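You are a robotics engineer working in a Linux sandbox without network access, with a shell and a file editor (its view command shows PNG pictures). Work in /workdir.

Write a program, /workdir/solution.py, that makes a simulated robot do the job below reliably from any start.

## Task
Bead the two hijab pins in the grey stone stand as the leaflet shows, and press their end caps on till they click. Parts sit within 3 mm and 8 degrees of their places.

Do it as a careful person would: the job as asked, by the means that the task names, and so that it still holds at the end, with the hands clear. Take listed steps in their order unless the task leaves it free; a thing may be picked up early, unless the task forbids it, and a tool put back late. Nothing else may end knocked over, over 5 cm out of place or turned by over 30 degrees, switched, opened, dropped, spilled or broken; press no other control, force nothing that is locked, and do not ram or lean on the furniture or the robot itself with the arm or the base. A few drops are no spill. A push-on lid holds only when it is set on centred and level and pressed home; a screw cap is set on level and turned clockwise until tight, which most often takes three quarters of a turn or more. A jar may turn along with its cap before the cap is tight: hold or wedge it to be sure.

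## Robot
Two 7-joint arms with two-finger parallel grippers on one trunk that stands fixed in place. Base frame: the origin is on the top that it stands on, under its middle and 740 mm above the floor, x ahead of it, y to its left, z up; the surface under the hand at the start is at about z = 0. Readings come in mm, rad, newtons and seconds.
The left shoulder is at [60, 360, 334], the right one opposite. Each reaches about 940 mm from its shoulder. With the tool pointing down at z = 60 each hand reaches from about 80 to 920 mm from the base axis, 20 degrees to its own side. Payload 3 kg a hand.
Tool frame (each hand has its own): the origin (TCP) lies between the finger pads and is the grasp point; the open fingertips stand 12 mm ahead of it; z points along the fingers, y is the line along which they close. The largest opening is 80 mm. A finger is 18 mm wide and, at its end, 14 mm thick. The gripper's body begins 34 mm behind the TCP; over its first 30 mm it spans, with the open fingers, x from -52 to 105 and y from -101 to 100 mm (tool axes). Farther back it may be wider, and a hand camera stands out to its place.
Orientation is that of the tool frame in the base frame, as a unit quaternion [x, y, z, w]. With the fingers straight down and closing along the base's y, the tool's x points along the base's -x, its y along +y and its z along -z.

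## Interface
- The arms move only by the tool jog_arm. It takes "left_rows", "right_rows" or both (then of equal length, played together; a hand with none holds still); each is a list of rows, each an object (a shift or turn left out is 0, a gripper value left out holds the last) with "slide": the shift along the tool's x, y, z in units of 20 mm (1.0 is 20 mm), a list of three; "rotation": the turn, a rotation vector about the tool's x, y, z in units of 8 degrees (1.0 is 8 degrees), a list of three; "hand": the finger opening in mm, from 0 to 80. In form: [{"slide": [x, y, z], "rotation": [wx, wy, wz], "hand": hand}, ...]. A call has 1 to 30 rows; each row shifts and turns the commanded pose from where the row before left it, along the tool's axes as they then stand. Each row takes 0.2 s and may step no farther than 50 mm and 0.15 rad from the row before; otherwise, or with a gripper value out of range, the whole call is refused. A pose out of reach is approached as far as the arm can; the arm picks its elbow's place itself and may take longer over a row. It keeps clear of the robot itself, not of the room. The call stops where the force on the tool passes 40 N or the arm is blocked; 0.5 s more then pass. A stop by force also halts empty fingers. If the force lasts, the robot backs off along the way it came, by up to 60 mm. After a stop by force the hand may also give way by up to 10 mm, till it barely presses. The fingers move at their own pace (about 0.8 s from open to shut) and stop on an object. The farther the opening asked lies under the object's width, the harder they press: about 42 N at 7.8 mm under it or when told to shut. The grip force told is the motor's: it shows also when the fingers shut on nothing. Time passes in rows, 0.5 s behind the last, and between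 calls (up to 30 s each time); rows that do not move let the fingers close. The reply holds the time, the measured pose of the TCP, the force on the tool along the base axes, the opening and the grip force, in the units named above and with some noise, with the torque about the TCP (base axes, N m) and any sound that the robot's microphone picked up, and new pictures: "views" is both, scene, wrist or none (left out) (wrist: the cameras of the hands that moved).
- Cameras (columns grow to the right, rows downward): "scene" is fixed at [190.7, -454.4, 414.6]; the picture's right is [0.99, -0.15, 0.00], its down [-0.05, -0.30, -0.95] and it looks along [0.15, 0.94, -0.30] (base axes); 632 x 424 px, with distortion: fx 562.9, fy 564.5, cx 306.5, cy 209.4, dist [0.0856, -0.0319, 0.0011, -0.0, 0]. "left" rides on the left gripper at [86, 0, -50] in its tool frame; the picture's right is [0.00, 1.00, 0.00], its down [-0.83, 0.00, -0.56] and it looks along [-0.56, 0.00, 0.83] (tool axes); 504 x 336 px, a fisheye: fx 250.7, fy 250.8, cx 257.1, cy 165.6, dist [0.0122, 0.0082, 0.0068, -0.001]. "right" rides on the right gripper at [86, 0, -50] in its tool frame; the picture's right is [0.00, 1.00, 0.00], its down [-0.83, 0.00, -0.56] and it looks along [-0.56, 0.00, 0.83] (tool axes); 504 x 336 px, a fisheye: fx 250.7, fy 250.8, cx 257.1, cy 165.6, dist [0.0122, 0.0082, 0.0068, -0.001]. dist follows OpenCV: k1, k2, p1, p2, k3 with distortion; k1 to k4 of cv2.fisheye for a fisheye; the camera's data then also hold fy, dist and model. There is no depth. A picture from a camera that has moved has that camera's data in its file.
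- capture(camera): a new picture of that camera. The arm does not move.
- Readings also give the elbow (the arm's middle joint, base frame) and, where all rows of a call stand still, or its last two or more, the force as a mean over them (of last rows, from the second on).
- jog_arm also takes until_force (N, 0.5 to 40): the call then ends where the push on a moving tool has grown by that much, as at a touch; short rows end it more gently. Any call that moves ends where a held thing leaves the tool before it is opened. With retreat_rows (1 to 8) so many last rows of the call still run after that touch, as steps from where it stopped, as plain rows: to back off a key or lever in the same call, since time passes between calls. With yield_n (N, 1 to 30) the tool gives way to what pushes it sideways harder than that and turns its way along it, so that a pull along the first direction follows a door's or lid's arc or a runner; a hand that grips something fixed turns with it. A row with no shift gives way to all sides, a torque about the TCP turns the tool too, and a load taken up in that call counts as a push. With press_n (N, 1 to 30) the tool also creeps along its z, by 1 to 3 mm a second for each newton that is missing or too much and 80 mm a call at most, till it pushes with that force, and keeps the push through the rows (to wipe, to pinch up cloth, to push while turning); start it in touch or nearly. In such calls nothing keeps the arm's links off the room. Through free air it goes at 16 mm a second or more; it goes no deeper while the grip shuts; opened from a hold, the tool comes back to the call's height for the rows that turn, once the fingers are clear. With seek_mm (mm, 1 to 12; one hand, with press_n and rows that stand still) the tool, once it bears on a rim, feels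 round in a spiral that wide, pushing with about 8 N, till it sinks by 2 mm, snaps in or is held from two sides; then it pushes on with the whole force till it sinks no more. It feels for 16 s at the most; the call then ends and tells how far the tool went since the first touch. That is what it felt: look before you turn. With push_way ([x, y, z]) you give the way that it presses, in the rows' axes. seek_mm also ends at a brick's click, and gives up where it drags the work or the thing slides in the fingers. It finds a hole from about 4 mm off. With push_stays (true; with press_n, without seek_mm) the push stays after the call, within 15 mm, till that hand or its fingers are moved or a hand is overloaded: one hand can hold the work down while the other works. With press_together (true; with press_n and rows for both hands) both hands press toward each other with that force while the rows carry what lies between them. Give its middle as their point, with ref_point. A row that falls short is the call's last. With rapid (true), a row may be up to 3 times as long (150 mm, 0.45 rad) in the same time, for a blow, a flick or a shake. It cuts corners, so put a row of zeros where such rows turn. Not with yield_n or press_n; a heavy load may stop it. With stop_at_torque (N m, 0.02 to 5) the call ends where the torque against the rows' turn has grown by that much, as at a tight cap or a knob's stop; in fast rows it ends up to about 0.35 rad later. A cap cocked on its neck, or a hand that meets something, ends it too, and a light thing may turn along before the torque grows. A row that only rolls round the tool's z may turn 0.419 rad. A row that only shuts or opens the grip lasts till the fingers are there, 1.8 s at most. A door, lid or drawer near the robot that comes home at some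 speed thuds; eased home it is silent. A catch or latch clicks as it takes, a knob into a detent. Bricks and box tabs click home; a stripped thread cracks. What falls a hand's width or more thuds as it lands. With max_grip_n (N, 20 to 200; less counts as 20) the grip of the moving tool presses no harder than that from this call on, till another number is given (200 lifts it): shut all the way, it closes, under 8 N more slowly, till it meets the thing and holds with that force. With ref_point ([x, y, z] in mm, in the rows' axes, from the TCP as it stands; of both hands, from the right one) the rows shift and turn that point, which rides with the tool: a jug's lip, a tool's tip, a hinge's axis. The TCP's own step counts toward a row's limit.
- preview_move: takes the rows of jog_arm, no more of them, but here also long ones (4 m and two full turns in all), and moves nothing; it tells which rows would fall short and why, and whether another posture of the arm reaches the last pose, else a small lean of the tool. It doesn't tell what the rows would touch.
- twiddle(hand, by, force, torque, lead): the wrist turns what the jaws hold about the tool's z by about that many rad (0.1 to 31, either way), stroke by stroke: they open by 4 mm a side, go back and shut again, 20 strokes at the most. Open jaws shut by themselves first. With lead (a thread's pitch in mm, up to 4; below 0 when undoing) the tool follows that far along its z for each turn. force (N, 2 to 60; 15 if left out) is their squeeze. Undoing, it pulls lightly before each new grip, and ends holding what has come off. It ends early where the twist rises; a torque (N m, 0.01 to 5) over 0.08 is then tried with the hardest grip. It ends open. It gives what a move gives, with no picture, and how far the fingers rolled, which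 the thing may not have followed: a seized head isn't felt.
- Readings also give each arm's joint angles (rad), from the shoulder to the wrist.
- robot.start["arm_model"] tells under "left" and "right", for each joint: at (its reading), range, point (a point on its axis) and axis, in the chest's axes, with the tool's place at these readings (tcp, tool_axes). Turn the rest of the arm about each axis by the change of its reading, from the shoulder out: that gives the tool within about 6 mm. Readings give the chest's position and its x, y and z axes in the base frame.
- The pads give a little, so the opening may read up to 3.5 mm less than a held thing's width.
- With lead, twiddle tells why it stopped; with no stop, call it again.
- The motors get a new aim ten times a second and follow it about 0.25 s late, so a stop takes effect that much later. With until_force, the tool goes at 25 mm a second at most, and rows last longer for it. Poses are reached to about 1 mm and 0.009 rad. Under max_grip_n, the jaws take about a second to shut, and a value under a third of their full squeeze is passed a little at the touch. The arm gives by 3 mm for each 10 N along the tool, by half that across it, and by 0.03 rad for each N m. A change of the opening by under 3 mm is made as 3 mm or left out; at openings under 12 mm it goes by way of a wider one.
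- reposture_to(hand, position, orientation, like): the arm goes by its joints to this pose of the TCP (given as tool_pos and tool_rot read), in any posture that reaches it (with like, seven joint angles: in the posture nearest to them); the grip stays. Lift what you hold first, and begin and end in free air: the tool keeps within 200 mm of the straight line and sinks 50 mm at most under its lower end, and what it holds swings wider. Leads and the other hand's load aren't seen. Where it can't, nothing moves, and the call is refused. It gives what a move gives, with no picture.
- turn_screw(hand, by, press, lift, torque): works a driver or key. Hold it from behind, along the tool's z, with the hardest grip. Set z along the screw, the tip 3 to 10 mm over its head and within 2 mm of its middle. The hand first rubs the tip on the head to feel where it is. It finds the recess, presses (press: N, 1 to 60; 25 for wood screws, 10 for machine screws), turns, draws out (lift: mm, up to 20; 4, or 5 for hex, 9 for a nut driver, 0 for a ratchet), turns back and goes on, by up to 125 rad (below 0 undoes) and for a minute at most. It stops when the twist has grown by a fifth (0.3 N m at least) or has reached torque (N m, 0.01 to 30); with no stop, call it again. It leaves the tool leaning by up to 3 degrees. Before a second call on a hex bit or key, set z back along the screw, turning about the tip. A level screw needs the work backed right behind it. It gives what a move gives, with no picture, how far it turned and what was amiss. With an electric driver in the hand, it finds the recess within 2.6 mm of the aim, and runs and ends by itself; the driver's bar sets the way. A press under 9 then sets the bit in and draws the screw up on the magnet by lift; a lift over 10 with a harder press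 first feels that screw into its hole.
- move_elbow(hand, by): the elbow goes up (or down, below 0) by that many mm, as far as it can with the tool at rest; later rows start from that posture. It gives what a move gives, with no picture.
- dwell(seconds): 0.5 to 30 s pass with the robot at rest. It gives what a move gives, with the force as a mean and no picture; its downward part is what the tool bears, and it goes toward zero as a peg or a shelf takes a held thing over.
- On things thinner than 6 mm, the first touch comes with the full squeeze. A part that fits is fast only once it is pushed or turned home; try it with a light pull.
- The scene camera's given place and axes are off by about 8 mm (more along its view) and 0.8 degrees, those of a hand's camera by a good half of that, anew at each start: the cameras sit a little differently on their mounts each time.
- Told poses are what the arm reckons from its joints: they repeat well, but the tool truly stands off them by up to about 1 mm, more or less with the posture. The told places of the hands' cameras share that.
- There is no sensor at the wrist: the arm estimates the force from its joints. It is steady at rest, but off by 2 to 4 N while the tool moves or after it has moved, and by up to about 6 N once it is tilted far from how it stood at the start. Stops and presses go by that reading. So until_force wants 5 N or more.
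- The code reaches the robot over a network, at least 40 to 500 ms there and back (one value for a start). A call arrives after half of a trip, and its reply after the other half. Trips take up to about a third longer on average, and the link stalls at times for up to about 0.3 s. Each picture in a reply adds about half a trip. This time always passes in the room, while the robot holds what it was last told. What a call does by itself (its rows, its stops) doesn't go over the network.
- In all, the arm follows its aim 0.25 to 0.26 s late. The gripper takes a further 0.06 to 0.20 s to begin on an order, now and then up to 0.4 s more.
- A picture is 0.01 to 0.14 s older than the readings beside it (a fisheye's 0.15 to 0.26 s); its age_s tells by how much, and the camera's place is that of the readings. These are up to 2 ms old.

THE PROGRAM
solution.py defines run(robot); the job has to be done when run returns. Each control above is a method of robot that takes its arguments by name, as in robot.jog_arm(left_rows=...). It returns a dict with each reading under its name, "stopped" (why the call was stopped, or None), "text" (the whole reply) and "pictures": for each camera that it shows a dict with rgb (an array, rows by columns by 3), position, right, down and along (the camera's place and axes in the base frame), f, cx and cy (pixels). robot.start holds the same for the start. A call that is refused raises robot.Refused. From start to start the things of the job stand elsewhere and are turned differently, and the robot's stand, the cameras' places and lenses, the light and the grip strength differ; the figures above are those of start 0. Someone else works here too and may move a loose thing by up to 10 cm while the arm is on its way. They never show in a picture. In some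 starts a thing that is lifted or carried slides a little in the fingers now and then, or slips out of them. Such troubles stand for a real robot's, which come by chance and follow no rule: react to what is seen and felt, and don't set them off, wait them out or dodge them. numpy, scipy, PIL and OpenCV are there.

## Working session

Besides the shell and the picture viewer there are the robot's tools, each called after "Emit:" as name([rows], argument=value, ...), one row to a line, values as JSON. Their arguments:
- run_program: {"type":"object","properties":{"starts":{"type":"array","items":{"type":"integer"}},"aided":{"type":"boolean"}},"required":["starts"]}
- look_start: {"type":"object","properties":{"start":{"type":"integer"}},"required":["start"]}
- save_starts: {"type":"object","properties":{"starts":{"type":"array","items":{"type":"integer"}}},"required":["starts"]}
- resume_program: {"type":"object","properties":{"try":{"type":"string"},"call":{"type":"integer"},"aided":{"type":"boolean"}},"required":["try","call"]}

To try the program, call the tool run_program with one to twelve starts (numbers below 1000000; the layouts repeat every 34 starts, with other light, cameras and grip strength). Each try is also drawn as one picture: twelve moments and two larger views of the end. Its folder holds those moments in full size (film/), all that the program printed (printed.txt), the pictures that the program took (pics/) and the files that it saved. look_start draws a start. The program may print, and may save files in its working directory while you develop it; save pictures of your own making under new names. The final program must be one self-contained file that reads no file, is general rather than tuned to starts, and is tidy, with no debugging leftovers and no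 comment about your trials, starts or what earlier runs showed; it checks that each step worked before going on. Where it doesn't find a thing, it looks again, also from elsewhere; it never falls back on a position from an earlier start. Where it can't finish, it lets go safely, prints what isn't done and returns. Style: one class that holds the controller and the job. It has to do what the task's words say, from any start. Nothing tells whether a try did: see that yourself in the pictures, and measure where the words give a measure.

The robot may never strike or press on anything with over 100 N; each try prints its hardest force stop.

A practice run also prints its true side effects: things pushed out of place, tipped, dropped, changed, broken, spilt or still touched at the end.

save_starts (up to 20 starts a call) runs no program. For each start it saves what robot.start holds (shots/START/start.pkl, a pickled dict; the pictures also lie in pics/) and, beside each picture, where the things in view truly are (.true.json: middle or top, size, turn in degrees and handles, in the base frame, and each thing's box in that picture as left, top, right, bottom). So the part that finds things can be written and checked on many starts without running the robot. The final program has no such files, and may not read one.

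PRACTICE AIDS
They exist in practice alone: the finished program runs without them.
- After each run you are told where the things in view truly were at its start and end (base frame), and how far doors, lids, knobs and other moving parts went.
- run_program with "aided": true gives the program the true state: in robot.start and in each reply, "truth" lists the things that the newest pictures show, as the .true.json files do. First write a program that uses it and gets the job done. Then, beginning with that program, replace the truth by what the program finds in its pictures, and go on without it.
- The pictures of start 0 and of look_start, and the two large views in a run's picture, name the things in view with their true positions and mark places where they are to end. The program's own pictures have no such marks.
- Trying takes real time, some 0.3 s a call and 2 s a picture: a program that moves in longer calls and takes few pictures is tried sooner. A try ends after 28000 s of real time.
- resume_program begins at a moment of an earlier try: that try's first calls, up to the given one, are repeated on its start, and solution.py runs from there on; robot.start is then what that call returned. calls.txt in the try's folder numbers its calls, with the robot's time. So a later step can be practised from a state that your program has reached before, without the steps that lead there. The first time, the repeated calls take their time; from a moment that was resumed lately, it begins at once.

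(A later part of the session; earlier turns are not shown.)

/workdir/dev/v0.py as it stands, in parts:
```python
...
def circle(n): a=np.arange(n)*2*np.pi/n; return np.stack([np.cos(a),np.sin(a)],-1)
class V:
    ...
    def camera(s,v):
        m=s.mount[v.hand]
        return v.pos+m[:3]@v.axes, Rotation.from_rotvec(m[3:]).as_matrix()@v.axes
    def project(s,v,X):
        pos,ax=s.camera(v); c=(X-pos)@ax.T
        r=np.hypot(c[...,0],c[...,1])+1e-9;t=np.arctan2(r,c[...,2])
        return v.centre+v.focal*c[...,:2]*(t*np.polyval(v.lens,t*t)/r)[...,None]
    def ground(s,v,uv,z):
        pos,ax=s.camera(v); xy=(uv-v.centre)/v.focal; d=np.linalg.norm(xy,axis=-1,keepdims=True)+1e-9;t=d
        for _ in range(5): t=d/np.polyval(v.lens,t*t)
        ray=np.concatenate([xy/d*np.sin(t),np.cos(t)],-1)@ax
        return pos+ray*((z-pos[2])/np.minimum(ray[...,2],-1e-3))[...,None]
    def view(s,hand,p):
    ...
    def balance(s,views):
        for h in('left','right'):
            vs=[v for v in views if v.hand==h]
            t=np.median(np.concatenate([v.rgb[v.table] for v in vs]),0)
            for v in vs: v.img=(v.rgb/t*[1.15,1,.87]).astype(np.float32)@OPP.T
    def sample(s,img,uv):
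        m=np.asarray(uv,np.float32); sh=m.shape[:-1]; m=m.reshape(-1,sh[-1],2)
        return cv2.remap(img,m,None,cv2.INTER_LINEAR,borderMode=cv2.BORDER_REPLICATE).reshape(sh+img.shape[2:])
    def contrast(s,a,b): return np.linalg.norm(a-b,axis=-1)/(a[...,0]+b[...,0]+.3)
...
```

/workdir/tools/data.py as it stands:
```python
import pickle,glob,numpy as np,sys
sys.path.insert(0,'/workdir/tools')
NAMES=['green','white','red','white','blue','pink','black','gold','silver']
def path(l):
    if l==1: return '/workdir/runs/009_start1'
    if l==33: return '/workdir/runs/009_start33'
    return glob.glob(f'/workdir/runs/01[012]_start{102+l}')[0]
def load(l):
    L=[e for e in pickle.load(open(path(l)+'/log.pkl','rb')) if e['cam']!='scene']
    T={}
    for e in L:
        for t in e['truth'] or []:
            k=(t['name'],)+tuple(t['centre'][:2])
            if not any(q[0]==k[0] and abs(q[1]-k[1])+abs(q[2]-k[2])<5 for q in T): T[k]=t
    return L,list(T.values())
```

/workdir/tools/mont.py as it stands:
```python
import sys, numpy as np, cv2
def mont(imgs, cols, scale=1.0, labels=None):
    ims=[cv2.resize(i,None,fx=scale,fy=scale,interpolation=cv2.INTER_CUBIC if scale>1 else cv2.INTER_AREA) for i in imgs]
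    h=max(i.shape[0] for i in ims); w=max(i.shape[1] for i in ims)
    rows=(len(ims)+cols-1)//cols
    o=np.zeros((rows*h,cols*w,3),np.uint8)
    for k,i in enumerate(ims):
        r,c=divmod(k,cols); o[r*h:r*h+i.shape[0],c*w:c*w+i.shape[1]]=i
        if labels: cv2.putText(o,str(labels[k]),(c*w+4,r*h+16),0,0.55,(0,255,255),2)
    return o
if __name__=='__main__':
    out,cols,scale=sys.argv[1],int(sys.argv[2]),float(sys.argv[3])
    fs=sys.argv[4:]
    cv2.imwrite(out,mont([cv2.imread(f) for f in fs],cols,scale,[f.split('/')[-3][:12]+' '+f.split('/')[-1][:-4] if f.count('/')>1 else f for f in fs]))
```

```bash
cd /workdir; cat > dev/v1.py <<'E'
from v0 import *
class V1(V):
    def hue(s,img): return img[...,1:]/(img[...,:1]+.02)
    def blobs(s,v):
        r=(v.focal[0]*7/v.range)[...,None]
        soft=cv2.GaussianBlur(v.img,(0,0),1.2)
        plain=np.clip(2-np.linalg.norm(s.hue(soft)-[.18,.24],axis=-1)/.09,0,1).astype(np.float32)
        D=[];P=[]
        for n in circle(12):
            out=s.sample(soft,v.uv+n*(r*1.3+1.5))
            D.append(np.maximum(s.contrast(s.sample(v.img,v.uv+n*r*.7),out),.7*s.contrast(s.sample(v.img,v.uv+n*r*.35),out)))
            P.append(s.sample(plain,v.uv+n*(r*1.6+2)))
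        v.blob=cv2.GaussianBlur(np.sqrt(np.sort(D,0)[1:6]).mean(0)*np.sort(P,0)[3:7].mean(0),(0,0),.8)*v.area
        y,x=np.nonzero((v.blob==maximum_filter(v.blob,11))&(v.blob>.22))
        return np.c_[x,y].astype(float),v.blob[y,x]
    def adjust(s,marks):
        "marks: (point, height sigma, [(view,pixel)], pixel sigma)"
        hands=list(s.mount)
        def res(x):
            for i,h in enumerate(hands): s.mount[h]=x[6*i:6*i+6]*[1,1,1,.002,.002,.002]
            out=[x[:12]/4]
            for (p,sz,obs,su),X in zip(marks,x[12:].reshape(-1,3)):
                out+=[[(X[2]-p[2])/sz]]+[(s.project(v,X)-u)/su for v,u in obs]
            return np.concatenate(out)
        x=np.concatenate([s.mount[h]/[1,1,1,.002,.002,.002] for h in hands]+[m[0] for m in marks])
        r=least_squares(res,x,loss='soft_l1',max_nfev=20); res(r.x)
        return r.x[12:].reshape(-1,3)
    def clusters(s,views,reach):
        hits=sorted([(-b,i,tuple(u)) for i,v in enumerate(views) for u,b in zip(*v.peaks)])
        G=np.array([s.ground(views[i],np.array(u),7.) for b,i,u in hits]); left=np.ones(len(G),bool); out=[]
        for k in range(len(G)):
            if not left[k]: continue
            near=left&(np.linalg.norm(G-G[k],axis=1)<reach); near=left&(np.linalg.norm(G-G[near].mean(0),axis=1)<reach)
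            obs={hits[j][1]:np.array(hits[j][2]) for j in np.nonzero(near)[0][::-1]}; left&=~near
            if not obs: continue
            p=G[near].mean(0)
            seen=sum(s.sample(v.area.astype(np.float32),s.project(v,p[None])[None])[0,0]>.5 for v in views)
            if len(obs)>=max(2,.45*seen): out.append((p,2.,[(views[i],u) for i,u in obs.items()],.6))
        return out
E
cat > /tmp/a.py <<'E'
import sys,time; sys.path[:0]=['tools','dev']
from data import *; from v1 import *
np.set_printoptions(precision=1,suppress=True,linewidth=170)
M={}
for l in range(34):
    L,T=load(l); s=V1(); vs=[s.view(e['cam'],e['pic']) for e in L]; s.balance(vs)
    P=np.array([t['centre'] for t in T if t['name'] in('bead','end cap')])
    t0=time.time()
    for v in vs: v.peaks=s.blobs(v)
    for reach in (13,6):
        C=s.clusters(vs,reach); X=s.adjust(C)
    d=np.linalg.norm(X[None,:,:2]-P[:,None,:2],axis=-1); j=d.argmin(1)
    print(l,len(P),len(C),[len(C[k][2]) for k in j],'err',d.min(1).max().round(1),'z',(X[j,2]-P[:,2]).mean().round(1),'fp',[(*X[k].round().astype(int).tolist(),len(C[k][2])) for k in range(len(C)) if k not in j],round(time.time()-t0,1))
    M[l]=(s.mount,X)
pickle.dump(M,open('out/m1.pkl','wb'))
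E
python3 /tmp/a.py
```

```text
0 9 11 [7, 5, 8, 6, 5, 7, 10, 4, 9] err 1.0 z 1.1 fp [(501, -25, 2, 5), (374, -29, 6, 3)] 5.9
1 9 12 [9, 10, 9, 8, 11, 6, 11, 7, 8] err 0.9 z 1.5 fp [(502, -114, 7, 2), (500, -77, 5, 3), (555, -107, 7, 2)] 5.4
2 9 16 [9, 7, 6, 5, 9, 8, 7, 9, 8] err 1.3 z 0.3 fp [(252, 322, 6, 5), (502, -71, 5, 4), (557, -101, 8, 2), (519, -24, 5, 3), (271, 222, 3, 5), (404, 580, 7, 2), (613, -53, 7, 2)] 5.6
3 9 16 [7, 9, 8, 8, 10, 7, 8, 6, 8] err 1.4 z 1.3 fp [(501, -84, 5, 3), (505, -113, 8, 3), (450, -116, 4, 2), (279, 304, 1, 5), (553, -117, 6, 2), (583, -114, 5, 2), (566, -105, 7, 2)] 6.0
4 9 14 [6, 7, 8, 7, 8, 8, 5, 4, 9] err 1.4 z -0.2 fp [(557, -106, 8, 2), (555, -56, 15, 3), (550, -16, 7, 3), (289, 299, 6, 5), (638, -62, 7, 2)] 6.4
5 9 18 [5, 9, 7, 7, 8, 8, 8, 4, 10] err 1.2 z 1.1 fp [(518, -26, 12, 3), (559, -114, 9, 3), (559, -68, 6, 3), (558, -85, 9, 4), (367, -62, 6, 3), (308, 312, 5, 6), (597, 235, 6, 2), (589, 485, 8, 2), (498, 579, 7, 3)] 8.2
6 9 21 [7, 7, 4, 9, 9, 5, 3, 8, 7] err 2.1 z -0.5 fp [(517, 81, 8, 5), (503, 32, 6, 4), (503, -117, 6, 3), (558, 43, 10, 4), (558, 63, 8, 3), (559, -117, 10, 2), (558, -98, 9, 3), (277, 398, 3, 5), (560, -21, 5, 3), (578, 12, 8, 3), (646, -118, 8, 2), (464, 123, 7, 4)] 6.9
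7 9 15 [6, 9, 9, 9, 8, 6, 7, 4, 9] err 1.0 z 0.2 fp [(501, -71, 6, 4), (518, -24, 12, 4), (558, -117, 8, 2), (547, -18, 7, 3), (384, 434, 2, 4), (497, 446, 7, 3)] 5.7
8 9 14 [7, 7, 6, 8, 9, 8, 8, 5, 8] err 2.3 z 0.1 fp [(501, -70, 6, 4), (564, -111, 8, 2), (516, -23, 4, 5), (250, 289, 4, 7), (612, -53, 8, 2)] 6.5
9 9 13 [7, 7, 9, 8, 9, 9, 10, 9, 8] err 2.2 z 1.0 fp [(465, -86, 5, 3), (504, -112, 9, 3), (550, -108, 15, 3), (567, -102, 7, 3)] 5.0
10 9 13 [9, 8, 9, 8, 10, 8, 8, 6, 6] err 1.3 z 0.6 fp [(501, -68, 8, 4), (553, -26, 11, 3), (363, -61, 6, 3), (532, 581, 5, 2)] 6.7
11 9 15 [8, 6, 8, 8, 5, 7, 8, 4, 7] err 1.2 z 1.0 fp [(517, 76, 6, 4), (501, 30, 4, 4), (553, 78, 6, 4), (557, -108, 6, 2), (359, 336, 5, 7), (502, -113, 6, 3)] 5.6
12 9 15 [7, 11, 9, 6, 8, 6, 5, 6, 7] err 1.4 z 0.1 fp [(519, 21, 8, 5), (502, -19, 8, 4), (554, 24, 6, 3), (501, -26, 6, 3), (560, -121, 6, 2), (615, -5, 9, 3)] 5.8
13 9 17 [8, 8, 8, 7, 8, 7, 7, 6, 8] err 2.4 z -0.2 fp [(556, -63, 7, 3), (517, -30, 7, 3), (515, -18, 7, 3), (556, -117, 7, 2), (558, -88, 9, 2), (535, 582, 6, 2), (599, 499, 7, 2), (475, 581, 6, 2)] 6.0
14 9 11 [6, 5, 9, 7, 9, 9, 8, 5, 10] err 2.2 z 0.2 fp [(518, -27, 6, 5), (555, -27, 6, 3)] 5.1
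15 9 14 [8, 9, 8, 5, 7, 9, 10, 8, 9] err 2.9 z 1.4 fp [(504, -77, 1, 3), (520, -25, 6, 3), (549, -22, 6, 3), (417, 106, 5, 6), (254, 271, 5, 6)] 6.7
16 9 17 [10, 7, 8, 7, 9, 8, 8, 7, 8] err 1.3 z 0.5 fp [(502, -66, 10, 4), (560, -84, 7, 3), (562, -111, 8, 2), (367, -61, 9, 3), (324, 261, 5, 5), (494, 579, 7, 2), (616, -52, 9, 2), (477, 581, 7, 2)] 6.7
17 9 12 [10, 8, 6, 9, 10, 10, 8, 9, 8] err 1.5 z 0.7 fp [(450, -116, 7, 2), (505, -114, 9, 2), (552, -116, 8, 2)] 5.8
18 9 16 [10, 9, 7, 8, 9, 6, 8, 7, 9] err 2.0 z 1.8 fp [(464, -89, 7, 3), (503, -116, 6, 3), (452, -120, 7, 4), (327, -112, 15, 3), (455, 533, 0, 5), (490, 533, 1, 3), (588, -114, 7, 2)] 5.7
19 9 14 [4, 9, 8, 7, 9, 8, 8, 4, 8] err 72.2 z 0.9 fp [(451, -118, 8, 4), (506, -107, 4, 3), (301, 304, 5, 6), (308, 362, 5, 5), (583, -113, 8, 2), (326, -117, 8, 2)] 5.0
20 9 19 [8, 7, 12, 8, 9, 8, 9, 7, 4] err 2.4 z 1.2 fp [(504, -66, 9, 3), (521, -27, 7, 4), (563, -106, 7, 2), (522, -51, 6, 3), (363, -60, 7, 3), (295, 326, 4, 6), (515, -17, 6, 3), (313, 440, 5, 4), (501, 580, 6, 2), (614, -53, 8, 2)] 6.9
21 9 15 [11, 6, 12, 8, 7, 7, 9, 9, 9] err 2.0 z 0.9 fp [(501, -119, 6, 3), (332, 372, 2, 5), (515, -70, 7, 3), (537, -119, 6, 2), (376, -126, 7, 2), (631, -112, 8, 2)] 5.9
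22 9 13 [7, 7, 8, 9, 8, 8, 6, 4, 7] err 1.7 z 0.7 fp [(502, -69, 7, 3), (556, -117, 6, 2), (275, 339, 4, 5), (364, -63, 3, 3)] 4.9
23 9 12 [8, 9, 8, 5, 7, 6, 9, 7, 8] err 1.6 z 0.9 fp [(534, -118, 8, 2), (499, -120, 7, 3), (442, 391, 1, 4)] 4.9
24 9 16 [10, 7, 8, 8, 8, 8, 8, 5, 7] err 1.4 z 0.1 fp [(501, -68, 7, 3), (560, -45, 7, 3), (559, -110, 10, 2), (534, -67, 8, 3), (613, -57, 6, 4), (602, -69, 8, 2), (638, -65, 7, 2)] 5.9
25 9 16 [5, 7, 6, 6, 11, 8, 10, 7, 11] err 1.3 z 0.9 fp [(501, -116, 6, 4), (280, 302, 4, 6), (517, -71, 6, 3), (540, -115, 6, 2), (636, -113, 7, 2), (381, -116, 8, 2), (617, -103, 7, 4)] 6.4
26 9 14 [8, 10, 8, 8, 7, 8, 8, 4, 4] err 1.0 z 0.6 fp [(451, -18, 6, 3), (466, 17, 3, 4), (504, -12, 8, 4), (502, 15, 2, 5), (505, -48, 8, 3)] 5.4
27 9 17 [7, 7, 7, 8, 8, 9, 9, 7, 6] err 2.3 z -0.0 fp [(450, -67, 7, 3), (466, -56, -3, 3), (502, -28, 6, 4), (504, -93, 9, 3), (504, -123, 7, 2), (561, 566, 9, 3), (636, 523, 8, 2), (445, 579, 6, 2)] 8.0
28 9 12 [9, 8, 8, 9, 10, 9, 8, 7, 8] err 1.2 z 1.3 fp [(506, -118, 8, 2), (450, -119, 9, 3), (362, 51, 3, 5)] 5.3
29 9 15 [6, 10, 7, 7, 7, 11, 6, 6, 5] err 2.0 z 0.8 fp [(501, -120, 5, 5), (538, -117, 7, 2), (560, -118, 7, 2), (516, -71, 6, 3), (552, -69, 8, 3), (347, 322, 2, 5)] 5.4
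30 9 14 [8, 9, 9, 11, 8, 8, 9, 7, 8] err 259.8 z 1.1 fp [(451, -117, 7, 4), (502, -85, 6, 3), (505, -108, 5, 3), (554, -118, 6, 2), (505, -124, 7, 2), (584, -112, 7, 3)] 5.2
31 9 16 [9, 9, 9, 8, 8, 7, 10, 9, 9] err 1.2 z 0.8 fp [(450, -118, 6, 5), (502, -85, 6, 3), (504, -115, 7, 3), (299, 323, 5, 5), (579, -111, 8, 2), (560, -105, 8, 2), (325, -121, 4, 2)] 6.1
32 9 14 [8, 9, 8, 7, 8, 7, 7, 8, 9] err 3.2 z 0.2 fp [(502, -72, 7, 4), (565, -103, 6, 2), (520, -21, 7, 4), (563, -114, 8, 2), (335, 125, 3, 8)] 6.6
33 9 14 [8, 8, 8, 7, 9, 10, 8, 8, 8] err 2.2 z 1.2 fp [(505, -115, 7, 2), (449, -119, 6, 3), (266, 267, 4, 5), (552, -120, 7, 2), (568, -106, 8, 2)] 5.3
```

```bash
cd /workdir; cat > /tmp/a.py <<'E'
import sys,time,warnings; sys.path[:0]=['tools','dev']; warnings.simplefilter('ignore')
from data import *; from v1 import *
from mont import mont
M=pickle.load(open('out/m1.pkl','rb'))
ims=[]
for l in (6,28):
    L,T=load(l); s=V1(); vs=[s.view(e['cam'],e['pic']) for e in L]; s.balance(vs); s.mount=M[l][0]
    for z in (0,52,92):
        Y,X=np.meshgrid(np.arange(760,-260,-2.),np.arange(760,-40,-2.)); G=np.dstack([X,Y,X*0+z]); S=[]
        for v in vs:
            u=s.project(v,G); im=s.sample(v.img,u)
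            ok=(cv2.remap(v.free.astype(np.float32),u.astype(np.float32),None,1)>.9)&(np.linalg.norm(G-v.pos,axis=-1)<560)
            im[~ok]=np.nan; S.append(im)
        F=np.nan_to_num(np.nanmedian(S,0))@np.linalg.inv(OPP).T
        ims.append(np.clip(F*110,0,255).astype(np.uint8)[...,::-1])
cv2.imwrite('out/m.png',mont(ims,3,1))
E
python3 /tmp/a.py
```

```text
(no output)
```

View /workdir/out/m.png

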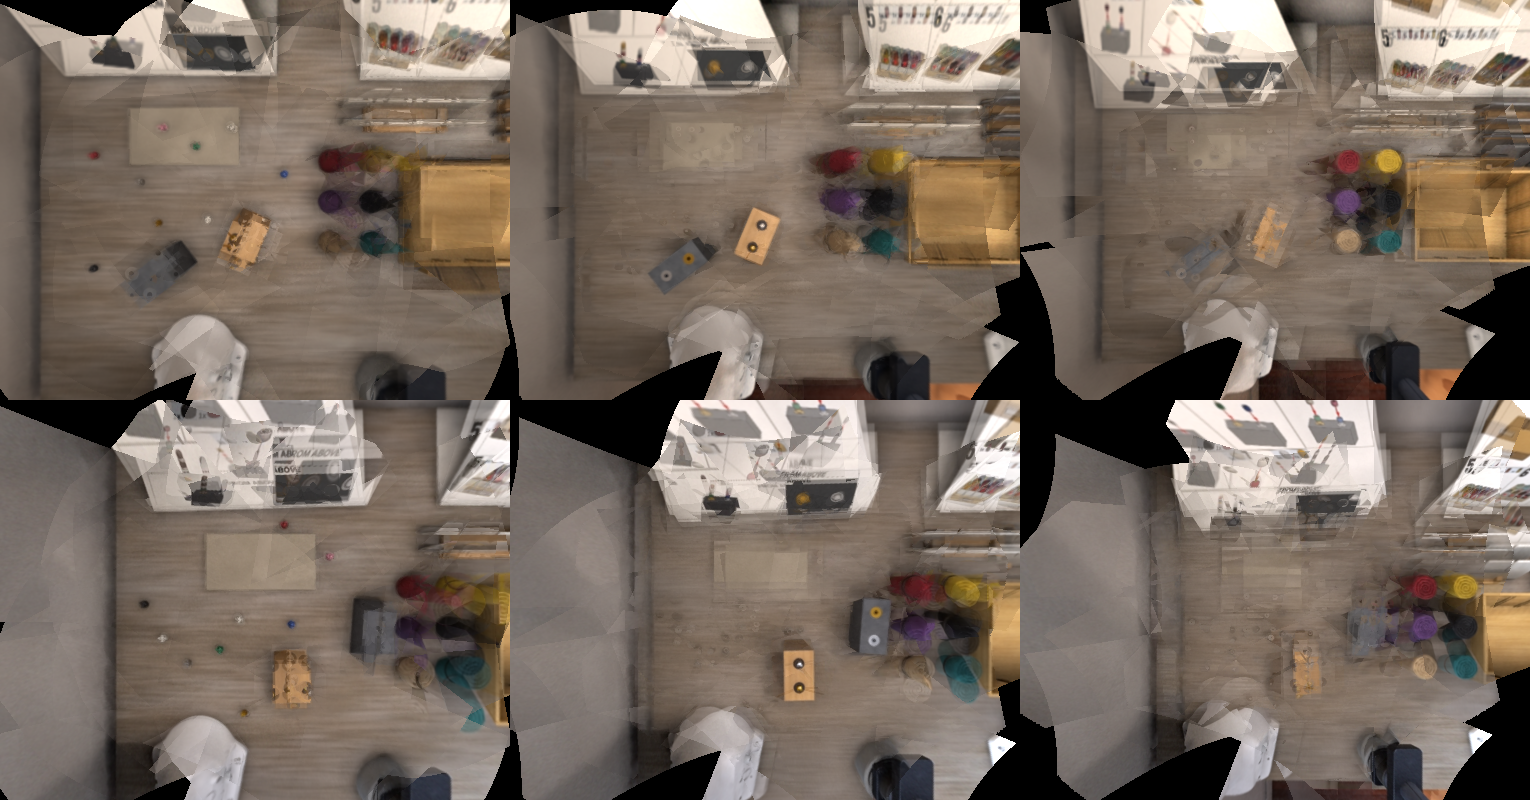

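```bash
cd /workdir; cat > dev/v2.py <<'E'
from v1 import *
WOOD,STONE,BLOCK=(.18,.24),(.04,.01),(.36,.56)
class V2(V1):
    def grid(s,z,step):
        x,y=np.meshgrid(np.arange(-20,700,step),np.arange(-130,740,step),indexing='ij')
        return np.dstack([x,y,np.full(x.shape,float(z))])
    def sees(s,v,X,far=480):
        uv=s.project(v,X); u,w=uv[...,0],uv[...,1]
        return (u>5)&(u<498)&(w>5)&((w<230)|((abs(u-257)<72)&(w<305)))&(np.linalg.norm(uv-v.centre,axis=-1)<262)&(np.linalg.norm(X-v.pos,axis=-1)<far)
    def discs(s,v,z,radius,around,step=1.6):
        G=s.grid(z,step); top=s.sample(v.img,s.project(v,G)); soft=cv2.GaussianBlur(top,(0,0),1.)
        plain=np.clip(2-np.linalg.norm(s.hue(soft)-around,axis=-1)/.09,0,1).astype(np.float32) if around else None
        def at(img,d): return cv2.warpAffine(img,np.array([[1,0,d[1]/step],[0,1,d[0]/step]]),img.shape[1::-1],flags=cv2.INTER_LINEAR|cv2.WARP_INVERSE_MAP,borderMode=cv2.BORDER_REPLICATE)
        D=[];P=[]
        for n in circle(12):
            out=at(soft,n*(radius+4))
            D.append(np.maximum(s.contrast(at(top,n*(radius-2.5)),out),.7*s.contrast(at(top,n*(radius-5)),out)))
            if around: P.append(at(plain,n*(radius+7)))
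        m=np.sqrt(np.sort(D,0)[1:6]).mean(0)*(np.sort(P,0)[3:7].mean(0) if around else 1)
        m=cv2.GaussianBlur(m,(0,0),1.)
        out=[]
        for i,j in zip(*np.nonzero((m==maximum_filter(m,int(2*radius/step)|1))&(m>.2)&s.sees(v,G))):
            w=np.s_[max(i-2,0):i+3,max(j-2,0):j+3]; k=np.maximum(m[w]-.85*m[i,j],0)
            out.append((m[i,j],v,s.project(v,np.tensordot(k,G[w],2)/k.sum())))
        return out
    def clusters(s,hits,views,z,reach):
        hits=sorted(hits,key=lambda h:-h[0])
        G=np.array([s.ground(v,u,z) for _,v,u in hits]); left=np.ones(len(G),bool); out=[]
        for k in range(len(G)):
            if not left[k]: continue
            near=left&(np.linalg.norm(G-G[k],axis=1)<reach); near=left&(np.linalg.norm(G-G[near].mean(0),axis=1)<reach); near[k]=True
            obs=list({id(hits[j][1]):hits[j] for j in np.nonzero(near)[0][::-1]}.values()); left&=~near
            p=G[near].mean(0); seen=sum(s.sees(v,p) for v in views)
            if len(obs)>=max(2,.5*seen): out.append(SimpleNamespace(pos=p,obs=[o[1:] for o in obs],score=sum(o[0] for o in obs)/(max(seen,len(obs))+.7)))
        return out
    def fused(s,views,G):
        S=np.ma.masked_array([s.sample(v.img,s.project(v,G)) for v in views],[np.repeat(~s.sees(v,G,560)[...,None],3,-1) for v in views])
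        return np.ma.median(S,0).filled(0).astype(np.float32)
E
cat > /tmp/a.py <<'E'
import sys,time; sys.path[:0]=['tools','dev']
from data import *; from v2 import *
np.set_printoptions(precision=1,suppress=True,linewidth=190)
M={}
for l in range(int(sys.argv[1]),34,2):
    L,T=load(l); s=V2(); vs=[s.view(e['cam'],e['pic']) for e in L]; s.balance(vs)
    P=np.array([t['centre'] for t in T if t['name'] in('bead','end cap')])
    t0=time.time()
    K=dict(part=(7.,7.,WOOD),seat=(52.,11.,STONE),rest=(51.,10.,BLOCK),roll=(92.,24.,None,3.))
    H={k:[h for v in vs for h in s.discs(v,*a)] for k,a in K.items()}
    for reach in (13,6):
        C={k:s.clusters(H[k],vs,K[k][0],reach) for k in K}
        ms=[(c,2. if k=='part' else .5) for k in('part','seat','rest') for c in C[k] if len(c.obs)>3]
        X=s.adjust([(c.pos,z,c.obs,.6) for c,z in ms])
    C={k:s.clusters(H[k],vs,K[k][0],6) for k in K}
    st=[t for t in T if t['name']=='pin stand'][0];a=np.radians(st['yaw'])
    TR=dict(part=P,seat=np.array(st['centre'])+np.outer([-28,28],[np.cos(a),np.sin(a),0]),rest=np.array([t['centre'] for t in T if t['name']=='hijab pin']),roll=np.array([t['centre'] for t in T if t['name']=='rolled hijab' and t['centre'][1]>-125]))
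    o=[]
    for k in K:
        X=np.array([c.pos for c in C[k]]); sc=np.array([c.score for c in C[k]]); d=np.linalg.norm(X[None,:,:2]-TR[k][:,None,:2],axis=-1); j=d.argmin(1); ok=d.min(1)<8
        fp=np.delete(sc,j[ok])
        o.append(f"{k} {ok.sum()}/{len(ok)} e{d.min(1)[ok].max():.1f} min{sc[j[ok]].min():.2f} fp{len(fp)} {fp.max(initial=0):.2f}")
    print(l,' | '.join(o),round(time.time()-t0))
    M[l]=(s.mount,{k:[(c.pos,c.score) for c in C[k]] for k in K})
pickle.dump(M,open(f'out/m2_{sys.argv[1]}.pkl','wb'))
E
export OMP_NUM_THREADS=1; python3 /tmp/a.py 0 > /tmp/o0 & python3 /tmp/a.py 1 > /tmp/o1; wait; sort -n /tmp/o0 /tmp/o1
```

```text
0 part 9/9 e2.7 min0.33 fp6 0.23 | seat 2/2 e2.0 min0.38 fp12 0.35 | rest 2/2 e0.9 min0.47 fp1 0.12 | roll 6/6 e1.6 min0.26 fp7 0.25 15
1 part 9/9 e1.9 min0.29 fp15 0.23 | seat 2/2 e0.8 min0.46 fp6 0.22 | rest 2/2 e0.7 min0.48 fp0 0.00 | roll 3/3 e3.0 min0.21 fp2 0.18 15
2 part 9/9 e2.2 min0.32 fp12 0.23 | seat 2/2 e0.8 min0.48 fp5 0.35 | rest 2/2 e1.6 min0.43 fp0 0.00 | roll 6/6 e3.4 min0.21 fp6 0.21 15
3 part 9/9 e2.6 min0.32 fp13 0.28 | seat 2/2 e1.3 min0.41 fp6 0.30 | rest 2/2 e1.7 min0.46 fp0 0.00 | roll 3/3 e4.0 min0.20 fp5 0.23 15
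4 part 9/9 e1.8 min0.31 fp11 0.22 | seat 2/2 e1.2 min0.41 fp6 0.27 | rest 2/2 e1.3 min0.49 fp0 0.00 | roll 6/6 e2.2 min0.20 fp1 0.15 14
5 part 9/9 e2.0 min0.30 fp18 0.18 | seat 2/2 e0.9 min0.42 fp7 0.26 | rest 2/2 e1.2 min0.49 fp0 0.00 | roll 6/6 e2.3 min0.20 fp3 0.12 14
6 part 9/9 e3.6 min0.25 fp16 0.31 | seat 2/2 e2.2 min0.31 fp2 0.34 | rest 2/2 e1.4 min0.50 fp0 0.00 | roll 6/6 e3.8 min0.25 fp4 0.16 15
7 part 9/9 e3.0 min0.26 fp10 0.23 | seat 2/2 e0.2 min0.38 fp5 0.37 | rest 2/2 e0.6 min0.48 fp0 0.00 | roll 6/6 e2.0 min0.20 fp3 0.18 15
8 part 9/9 e2.5 min0.31 fp10 0.24 | seat 2/2 e0.9 min0.43 fp8 0.35 | rest 2/2 e0.3 min0.48 fp0 0.00 | roll 6/6 e2.1 min0.21 fp8 0.18 15
9 part 9/9 e2.5 min0.30 fp7 0.18 | seat 2/2 e1.9 min0.32 fp13 0.38 | rest 2/2 e1.8 min0.49 fp0 0.00 | roll 3/3 e3.1 min0.21 fp3 0.22 16
10 part 9/9 e2.0 min0.28 fp7 0.19 | seat 2/2 e0.6 min0.41 fp6 0.35 | rest 2/2 e0.6 min0.48 fp0 0.00 | roll 6/6 e2.4 min0.20 fp2 0.14 16
11 part 9/9 e2.5 min0.27 fp13 0.20 | seat 2/2 e1.8 min0.41 fp1 0.36 | rest 2/2 e1.8 min0.48 fp1 0.09 | roll 6/6 e2.6 min0.30 fp4 0.17 17
12 part 9/9 e2.4 min0.23 fp12 0.22 | seat 2/2 e0.8 min0.35 fp8 0.37 | rest 2/2 e1.8 min0.48 fp0 0.00 | roll 6/6 e1.9 min0.21 fp4 0.16 17
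13 part 9/9 e2.0 min0.26 fp8 0.24 | seat 2/2 e0.8 min0.44 fp8 0.35 | rest 2/2 e1.2 min0.51 fp1 0.11 | roll 6/6 e2.8 min0.21 fp2 0.17 16
14 part 9/9 e4.6 min0.29 fp14 0.23 | seat 2/2 e1.1 min0.42 fp7 0.21 | rest 2/2 e0.4 min0.50 fp0 0.00 | roll 6/6 e1.8 min0.20 fp3 0.15 17
15 part 9/9 e2.9 min0.29 fp9 0.16 | seat 2/2 e1.1 min0.38 fp3 0.37 | rest 2/2 e1.5 min0.48 fp0 0.00 | roll 6/6 e3.8 min0.20 fp5 0.16 18
16 part 9/9 e3.9 min0.31 fp10 0.23 | seat 2/2 e0.5 min0.40 fp5 0.34 | rest 2/2 e1.1 min0.48 fp0 0.00 | roll 6/6 e2.5 min0.22 fp3 0.20 17
17 part 9/9 e3.4 min0.27 fp9 0.28 | seat 2/2 e0.5 min0.44 fp6 0.40 | rest 2/2 e0.9 min0.42 fp0 0.00 | roll 3/3 e2.5 min0.20 fp5 0.21 18
18 part 9/9 e2.6 min0.33 fp13 0.26 | seat 2/2 e0.4 min0.40 fp10 0.36 | rest 2/2 e0.6 min0.48 fp0 0.00 | roll 3/3 e3.5 min0.19 fp4 0.21 19
19 part 9/9 e2.2 min0.28 fp15 0.28 | seat 2/2 e0.5 min0.35 fp7 0.35 | rest 2/2 e1.3 min0.41 fp0 0.00 | roll 3/3 e3.6 min0.20 fp4 0.21 16
20 part 9/9 e3.0 min0.24 fp12 0.19 | seat 2/2 e1.2 min0.43 fp3 0.25 | rest 2/2 e1.8 min0.48 fp0 0.00 | roll 4/6 e3.8 min0.28 fp3 0.17 16
21 part 9/9 e4.2 min0.32 fp16 0.29 | seat 2/2 e0.6 min0.40 fp8 0.34 | rest 2/2 e1.6 min0.47 fp0 0.00 | roll 3/3 e2.4 min0.20 fp6 0.25 18
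22 part 9/9 e2.9 min0.24 fp11 0.17 | seat 2/2 e0.6 min0.36 fp7 0.28 | rest 2/2 e1.3 min0.46 fp0 0.00 | roll 6/6 e2.8 min0.21 fp3 0.16 16
23 part 9/9 e3.2 min0.32 fp11 0.24 | seat 2/2 e1.0 min0.38 fp7 0.34 | rest 2/2 e0.7 min0.47 fp0 0.00 | roll 3/3 e1.6 min0.21 fp3 0.19 16
24 part 9/9 e1.9 min0.32 fp16 0.19 | seat 2/2 e0.9 min0.45 fp7 0.30 | rest 2/2 e1.2 min0.50 fp1 0.13 | roll 6/6 e2.7 min0.21 fp3 0.20 16
25 part 9/9 e2.3 min0.32 fp11 0.30 | seat 2/2 e0.9 min0.45 fp6 0.25 | rest 2/2 e0.9 min0.48 fp0 0.00 | roll 3/3 e2.9 min0.21 fp1 0.16 16
26 part 9/9 e2.2 min0.28 fp12 0.23 | seat 2/2 e0.7 min0.33 fp7 0.33 | rest 2/2 e0.8 min0.46 fp0 0.00 | roll 5/5 e2.5 min0.24 fp5 0.36 15
27 part 9/9 e2.5 min0.28 fp11 0.21 | seat 2/2 e1.3 min0.42 fp2 0.37 | rest 2/2 e1.6 min0.49 fp0 0.00 | roll 5/5 e3.7 min0.23 fp2 0.33 16
28 part 9/9 e1.4 min0.33 fp13 0.23 | seat 2/2 e2.3 min0.43 fp8 0.35 | rest 2/2 e0.9 min0.49 fp0 0.00 | roll 3/3 e1.7 min0.20 fp3 0.23 18
29 part 9/9 e2.1 min0.29 fp15 0.28 | seat 2/2 e0.5 min0.40 fp5 0.32 | rest 2/2 e0.5 min0.49 fp0 0.00 | roll 3/3 e2.9 min0.20 fp4 0.21 17
30 part 9/9 e2.4 min0.25 fp9 0.24 | seat 2/2 e1.1 min0.42 fp5 0.33 | rest 2/2 e1.6 min0.49 fp0 0.00 | roll 3/3 e5.1 min0.20 fp5 0.26 16
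31 part 9/9 e2.0 min0.25 fp15 0.30 | seat 2/2 e1.4 min0.40 fp5 0.35 | rest 2/2 e1.2 min0.49 fp0 0.00 | roll 3/3 e3.8 min0.21 fp6 0.24 18
32 part 9/9 e5.2 min0.27 fp14 0.24 | seat 2/2 e1.3 min0.40 fp9 0.31 | rest 2/2 e1.4 min0.49 fp0 0.00 | roll 6/6 e3.4 min0.21 fp4 0.17 16
33 part 9/9 e3.5 min0.32 fp12 0.25 | seat 2/2 e0.5 min0.43 fp11 0.45 | rest 2/2 e1.5 min0.50 fp0 0.00 | roll 3/3 e1.9 min0.21 fp2 0.20 16
```

```bash
cd /workdir; cat > /tmp/a.py <<'E'
import sys; sys.path.insert(0,'tools')
import pickle,cv2,numpy as np
from mont import mont
A=pickle.load(open('runs/006_start1/log.pkl','rb'));B=pickle.load(open('runs/007_start1/log.pkl','rb'));C=pickle.load(open('runs/014_start1/log.pkl','rb'));D=pickle.load(open('runs/013_start1/log.pkl','rb'))
def crop(l,u,v,g=1.8): return np.clip(l['pic']['rgb'][v-32:v+32,u-32:u+32,::-1]*g,0,255).astype(np.uint8)
ims=[crop(B[0],253,252),crop(B[2],250,268),crop(A[9],250,266,2.4),crop(B[11],250,243,2.2),crop(D[1],390,86,2.2),crop(A[0],253,228,1.2),crop(A[3],251,230,1.2),crop(A[7],251,220),crop(B[10],251,210),crop(A[15],251,215)]
cv2.imwrite('out/m.png',mont(ims,5,4.5))
E
python3 /tmp/a.py
```

```text
(no output)
```

View /workdir/out/m.png

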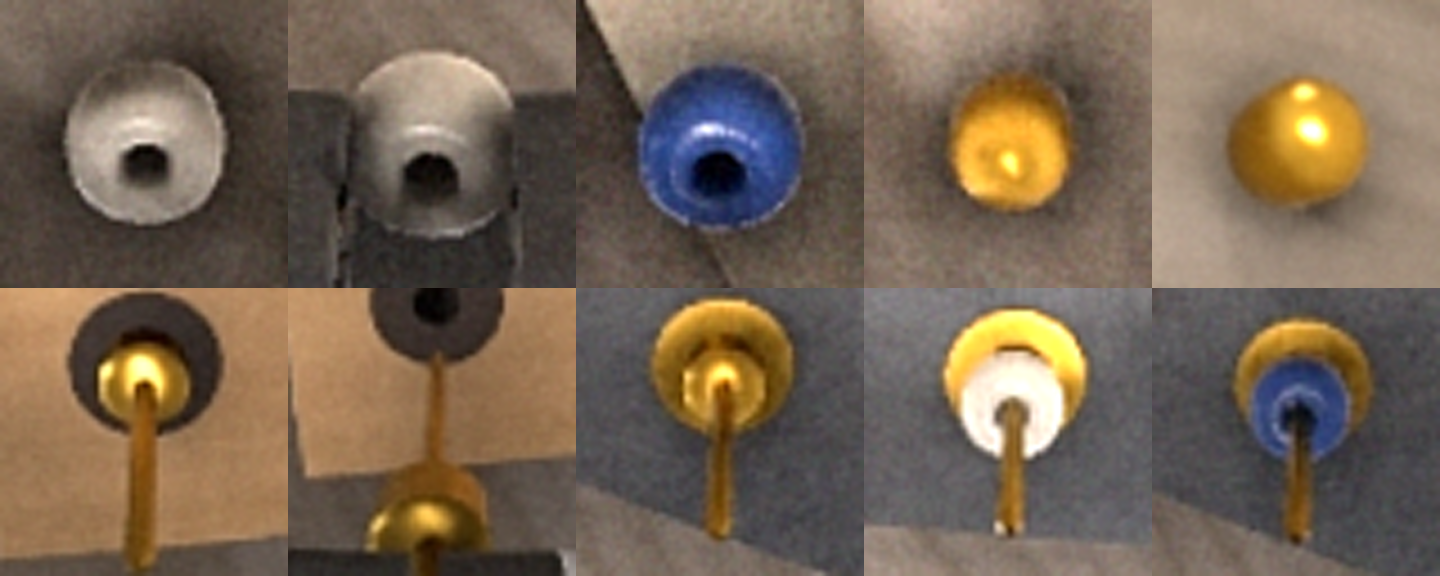

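```bash
cd /workdir; cat > dev/v3.py <<'E'
from v2 import *
UP=np.array([0,0,1.])
def unit(a): return a/(np.linalg.norm(a,axis=-1,keepdims=True)+1e-9)
def fan(axis,n,ref=(.31,.57,.76)):
    a=unit(np.cross(axis,ref)); b=np.cross(axis,a); c=circle(n)
    return a[...,None,:]*c[:,:1]+b[...,None,:]*c[:,1:]
class V3(V2):
    def edges(s,v,P,N):
        uv=s.project(v,P); n=unit(s.project(v,P+.3*N)-uv)*.9
        return s.contrast(s.sample(v.img,uv+n),s.sample(v.img,uv-n))
    def rim(s,centre,axis,radius,n=24):
        N=fan(np.broadcast_to(axis,centre.shape),n); return centre[:,None]+radius*N,N
    def silhouette(s,v,centre,axis,profile,n=32):
        N=fan(unit(centre-s.camera(v)[0]),n); up=np.einsum('hnk,hk->hn',N,axis)[...,None]; side=N-up*axis[:,None]; w=np.linalg.norm(side,axis=-1,keepdims=True)
        r,z=profile[...,0],profile[...,1]
        k=np.argmax(w*r+up*z,-1)[...,None]
        pick=lambda a:np.take_along_axis(np.broadcast_to(a,k.shape[:2]+a.shape[-1:]),k,-1)
        return centre[:,None]+pick(z)*axis[:,None]+pick(r)*side/(w+1e-9),N
    def search(s,score,x,span,rounds=9,n=300):
        rng=np.random.default_rng(0); x=np.array(x,float); span=np.array(span,float)
        X=x+span*rng.uniform(-1,1,(4*n,len(x))); X[0]=x
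        for _ in range(rounds):
            f=score(X); o=np.argsort(-f)[:n//12]; best,top=X[o[0]],f[o[0]]; E=X[o]
            X=np.r_[E,E[(rng.random(n)**2*len(E)).astype(int)]+rng.normal(size=(n,len(x)))*E.std(0)*.6]
        return best,top
E
cat > /tmp/a.py <<'E'
import sys,time; sys.path[:0]=['tools','dev']
from data import *; from v3 import *
np.set_printoptions(precision=2,suppress=True,linewidth=190)
A=pickle.load(open('runs/006_start1/log.pkl','rb'));B=pickle.load(open('runs/007_start1/log.pkl','rb'));D=pickle.load(open('runs/013_start1/log.pkl','rb'))
s=V3(); s.mount=pickle.load(open('out/m2_1.pkl','rb'))[1][0]; print(s.mount)
def mk(l):
    v=s.view(l['cam'],l['pic']); t=np.median(v.rgb[:200].reshape(-1,3),0); v.img=(v.rgb/t*[1.15,1,.87]).astype(np.float32)@OPP.T; return v
for l,c in ((B[0],(351,354,5)),(A[8],(387,206,10)),(A[9],(387,206,10))):
    v=mk(l)
    def sc(X):
        C=np.c_[X[:,:2],np.full(len(X),c[2])]; ax=np.tile(UP,(len(X),1)); t=np.linspace(-1,1,13)
        R,rf,pw,rh,H=X[:,2:7].T[...,None]
        prof=np.stack([R-(R-rf)*np.abs(t)**np.maximum(pw,.5),H*t],-1)[:,None]
        return np.sqrt(s.edges(v,*s.silhouette(v,C,ax,prof))).mean(1)+.5*np.sqrt(s.edges(v,*s.rim(C+UP*H,ax,rh[...,None]))).mean(1)
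    print(s.search(sc,[*c[:2],7.5,5,2.5,2.3,5],[2,2,.5,1.5,1.5,.5,.0],25,600))
for l,c in ((B[11],(341,436,7)),(B[13],(341,436,7)),(D[1],(254,481,7)),(D[0],(254,481,7))):
    v=mk(l)
    def sc(X):
        C=np.c_[X[:,:2],np.full(len(X),c[2])]; ax=np.tile(UP,(len(X),1)); t=np.linspace(0,np.pi/2,8)
        R,zs,rb=X[:,2:5].T[...,None]
        prof=np.stack([np.c_[rb,R,R*np.cos(t)],np.c_[R*0-7,R*0-6,zs+(7-zs)*np.sin(t)]],-1)[:,None]
        return np.sqrt(s.edges(v,*s.silhouette(v,C,ax,prof))).mean(1)
    print(s.search(sc,[*c[:2],6.5,2,6],[3,3,.5,2,.5],25,600))
E
python3 /tmp/a.py
```

```text
{'left': array([-2.78, -2.17, -9.2 ,  0.  , -0.  ,  0.  ]), 'right': array([ 3.23,  0.61, 10.66,  0.  , -0.  ,  0.  ])}
(array([349.46, 351.55,   7.53,   6.64,   3.63,   2.02,   5.  ]), np.float32(0.7678111))
(array([386.65, 203.76,   7.26,   5.97,   0.73,   1.68,   5.  ]), np.float32(0.70415854))
(array([386.66, 203.32,   7.51,   5.76,   0.75,   1.99,   5.  ]), np.float32(0.7311169))
(array([340.87, 432.68,   5.86,   1.39,   5.6 ]), np.float32(0.49462295))
(array([340.67, 433.25,   5.62,  -1.58,   5.4 ]), np.float32(0.56549585))
(array([254.22, 481.79,   5.86,   1.97,   5.5 ]), np.float32(0.42982054))
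(array([254.2 , 481.61,   5.92,   0.09,   5.74]), np.float32(0.4315429))
```

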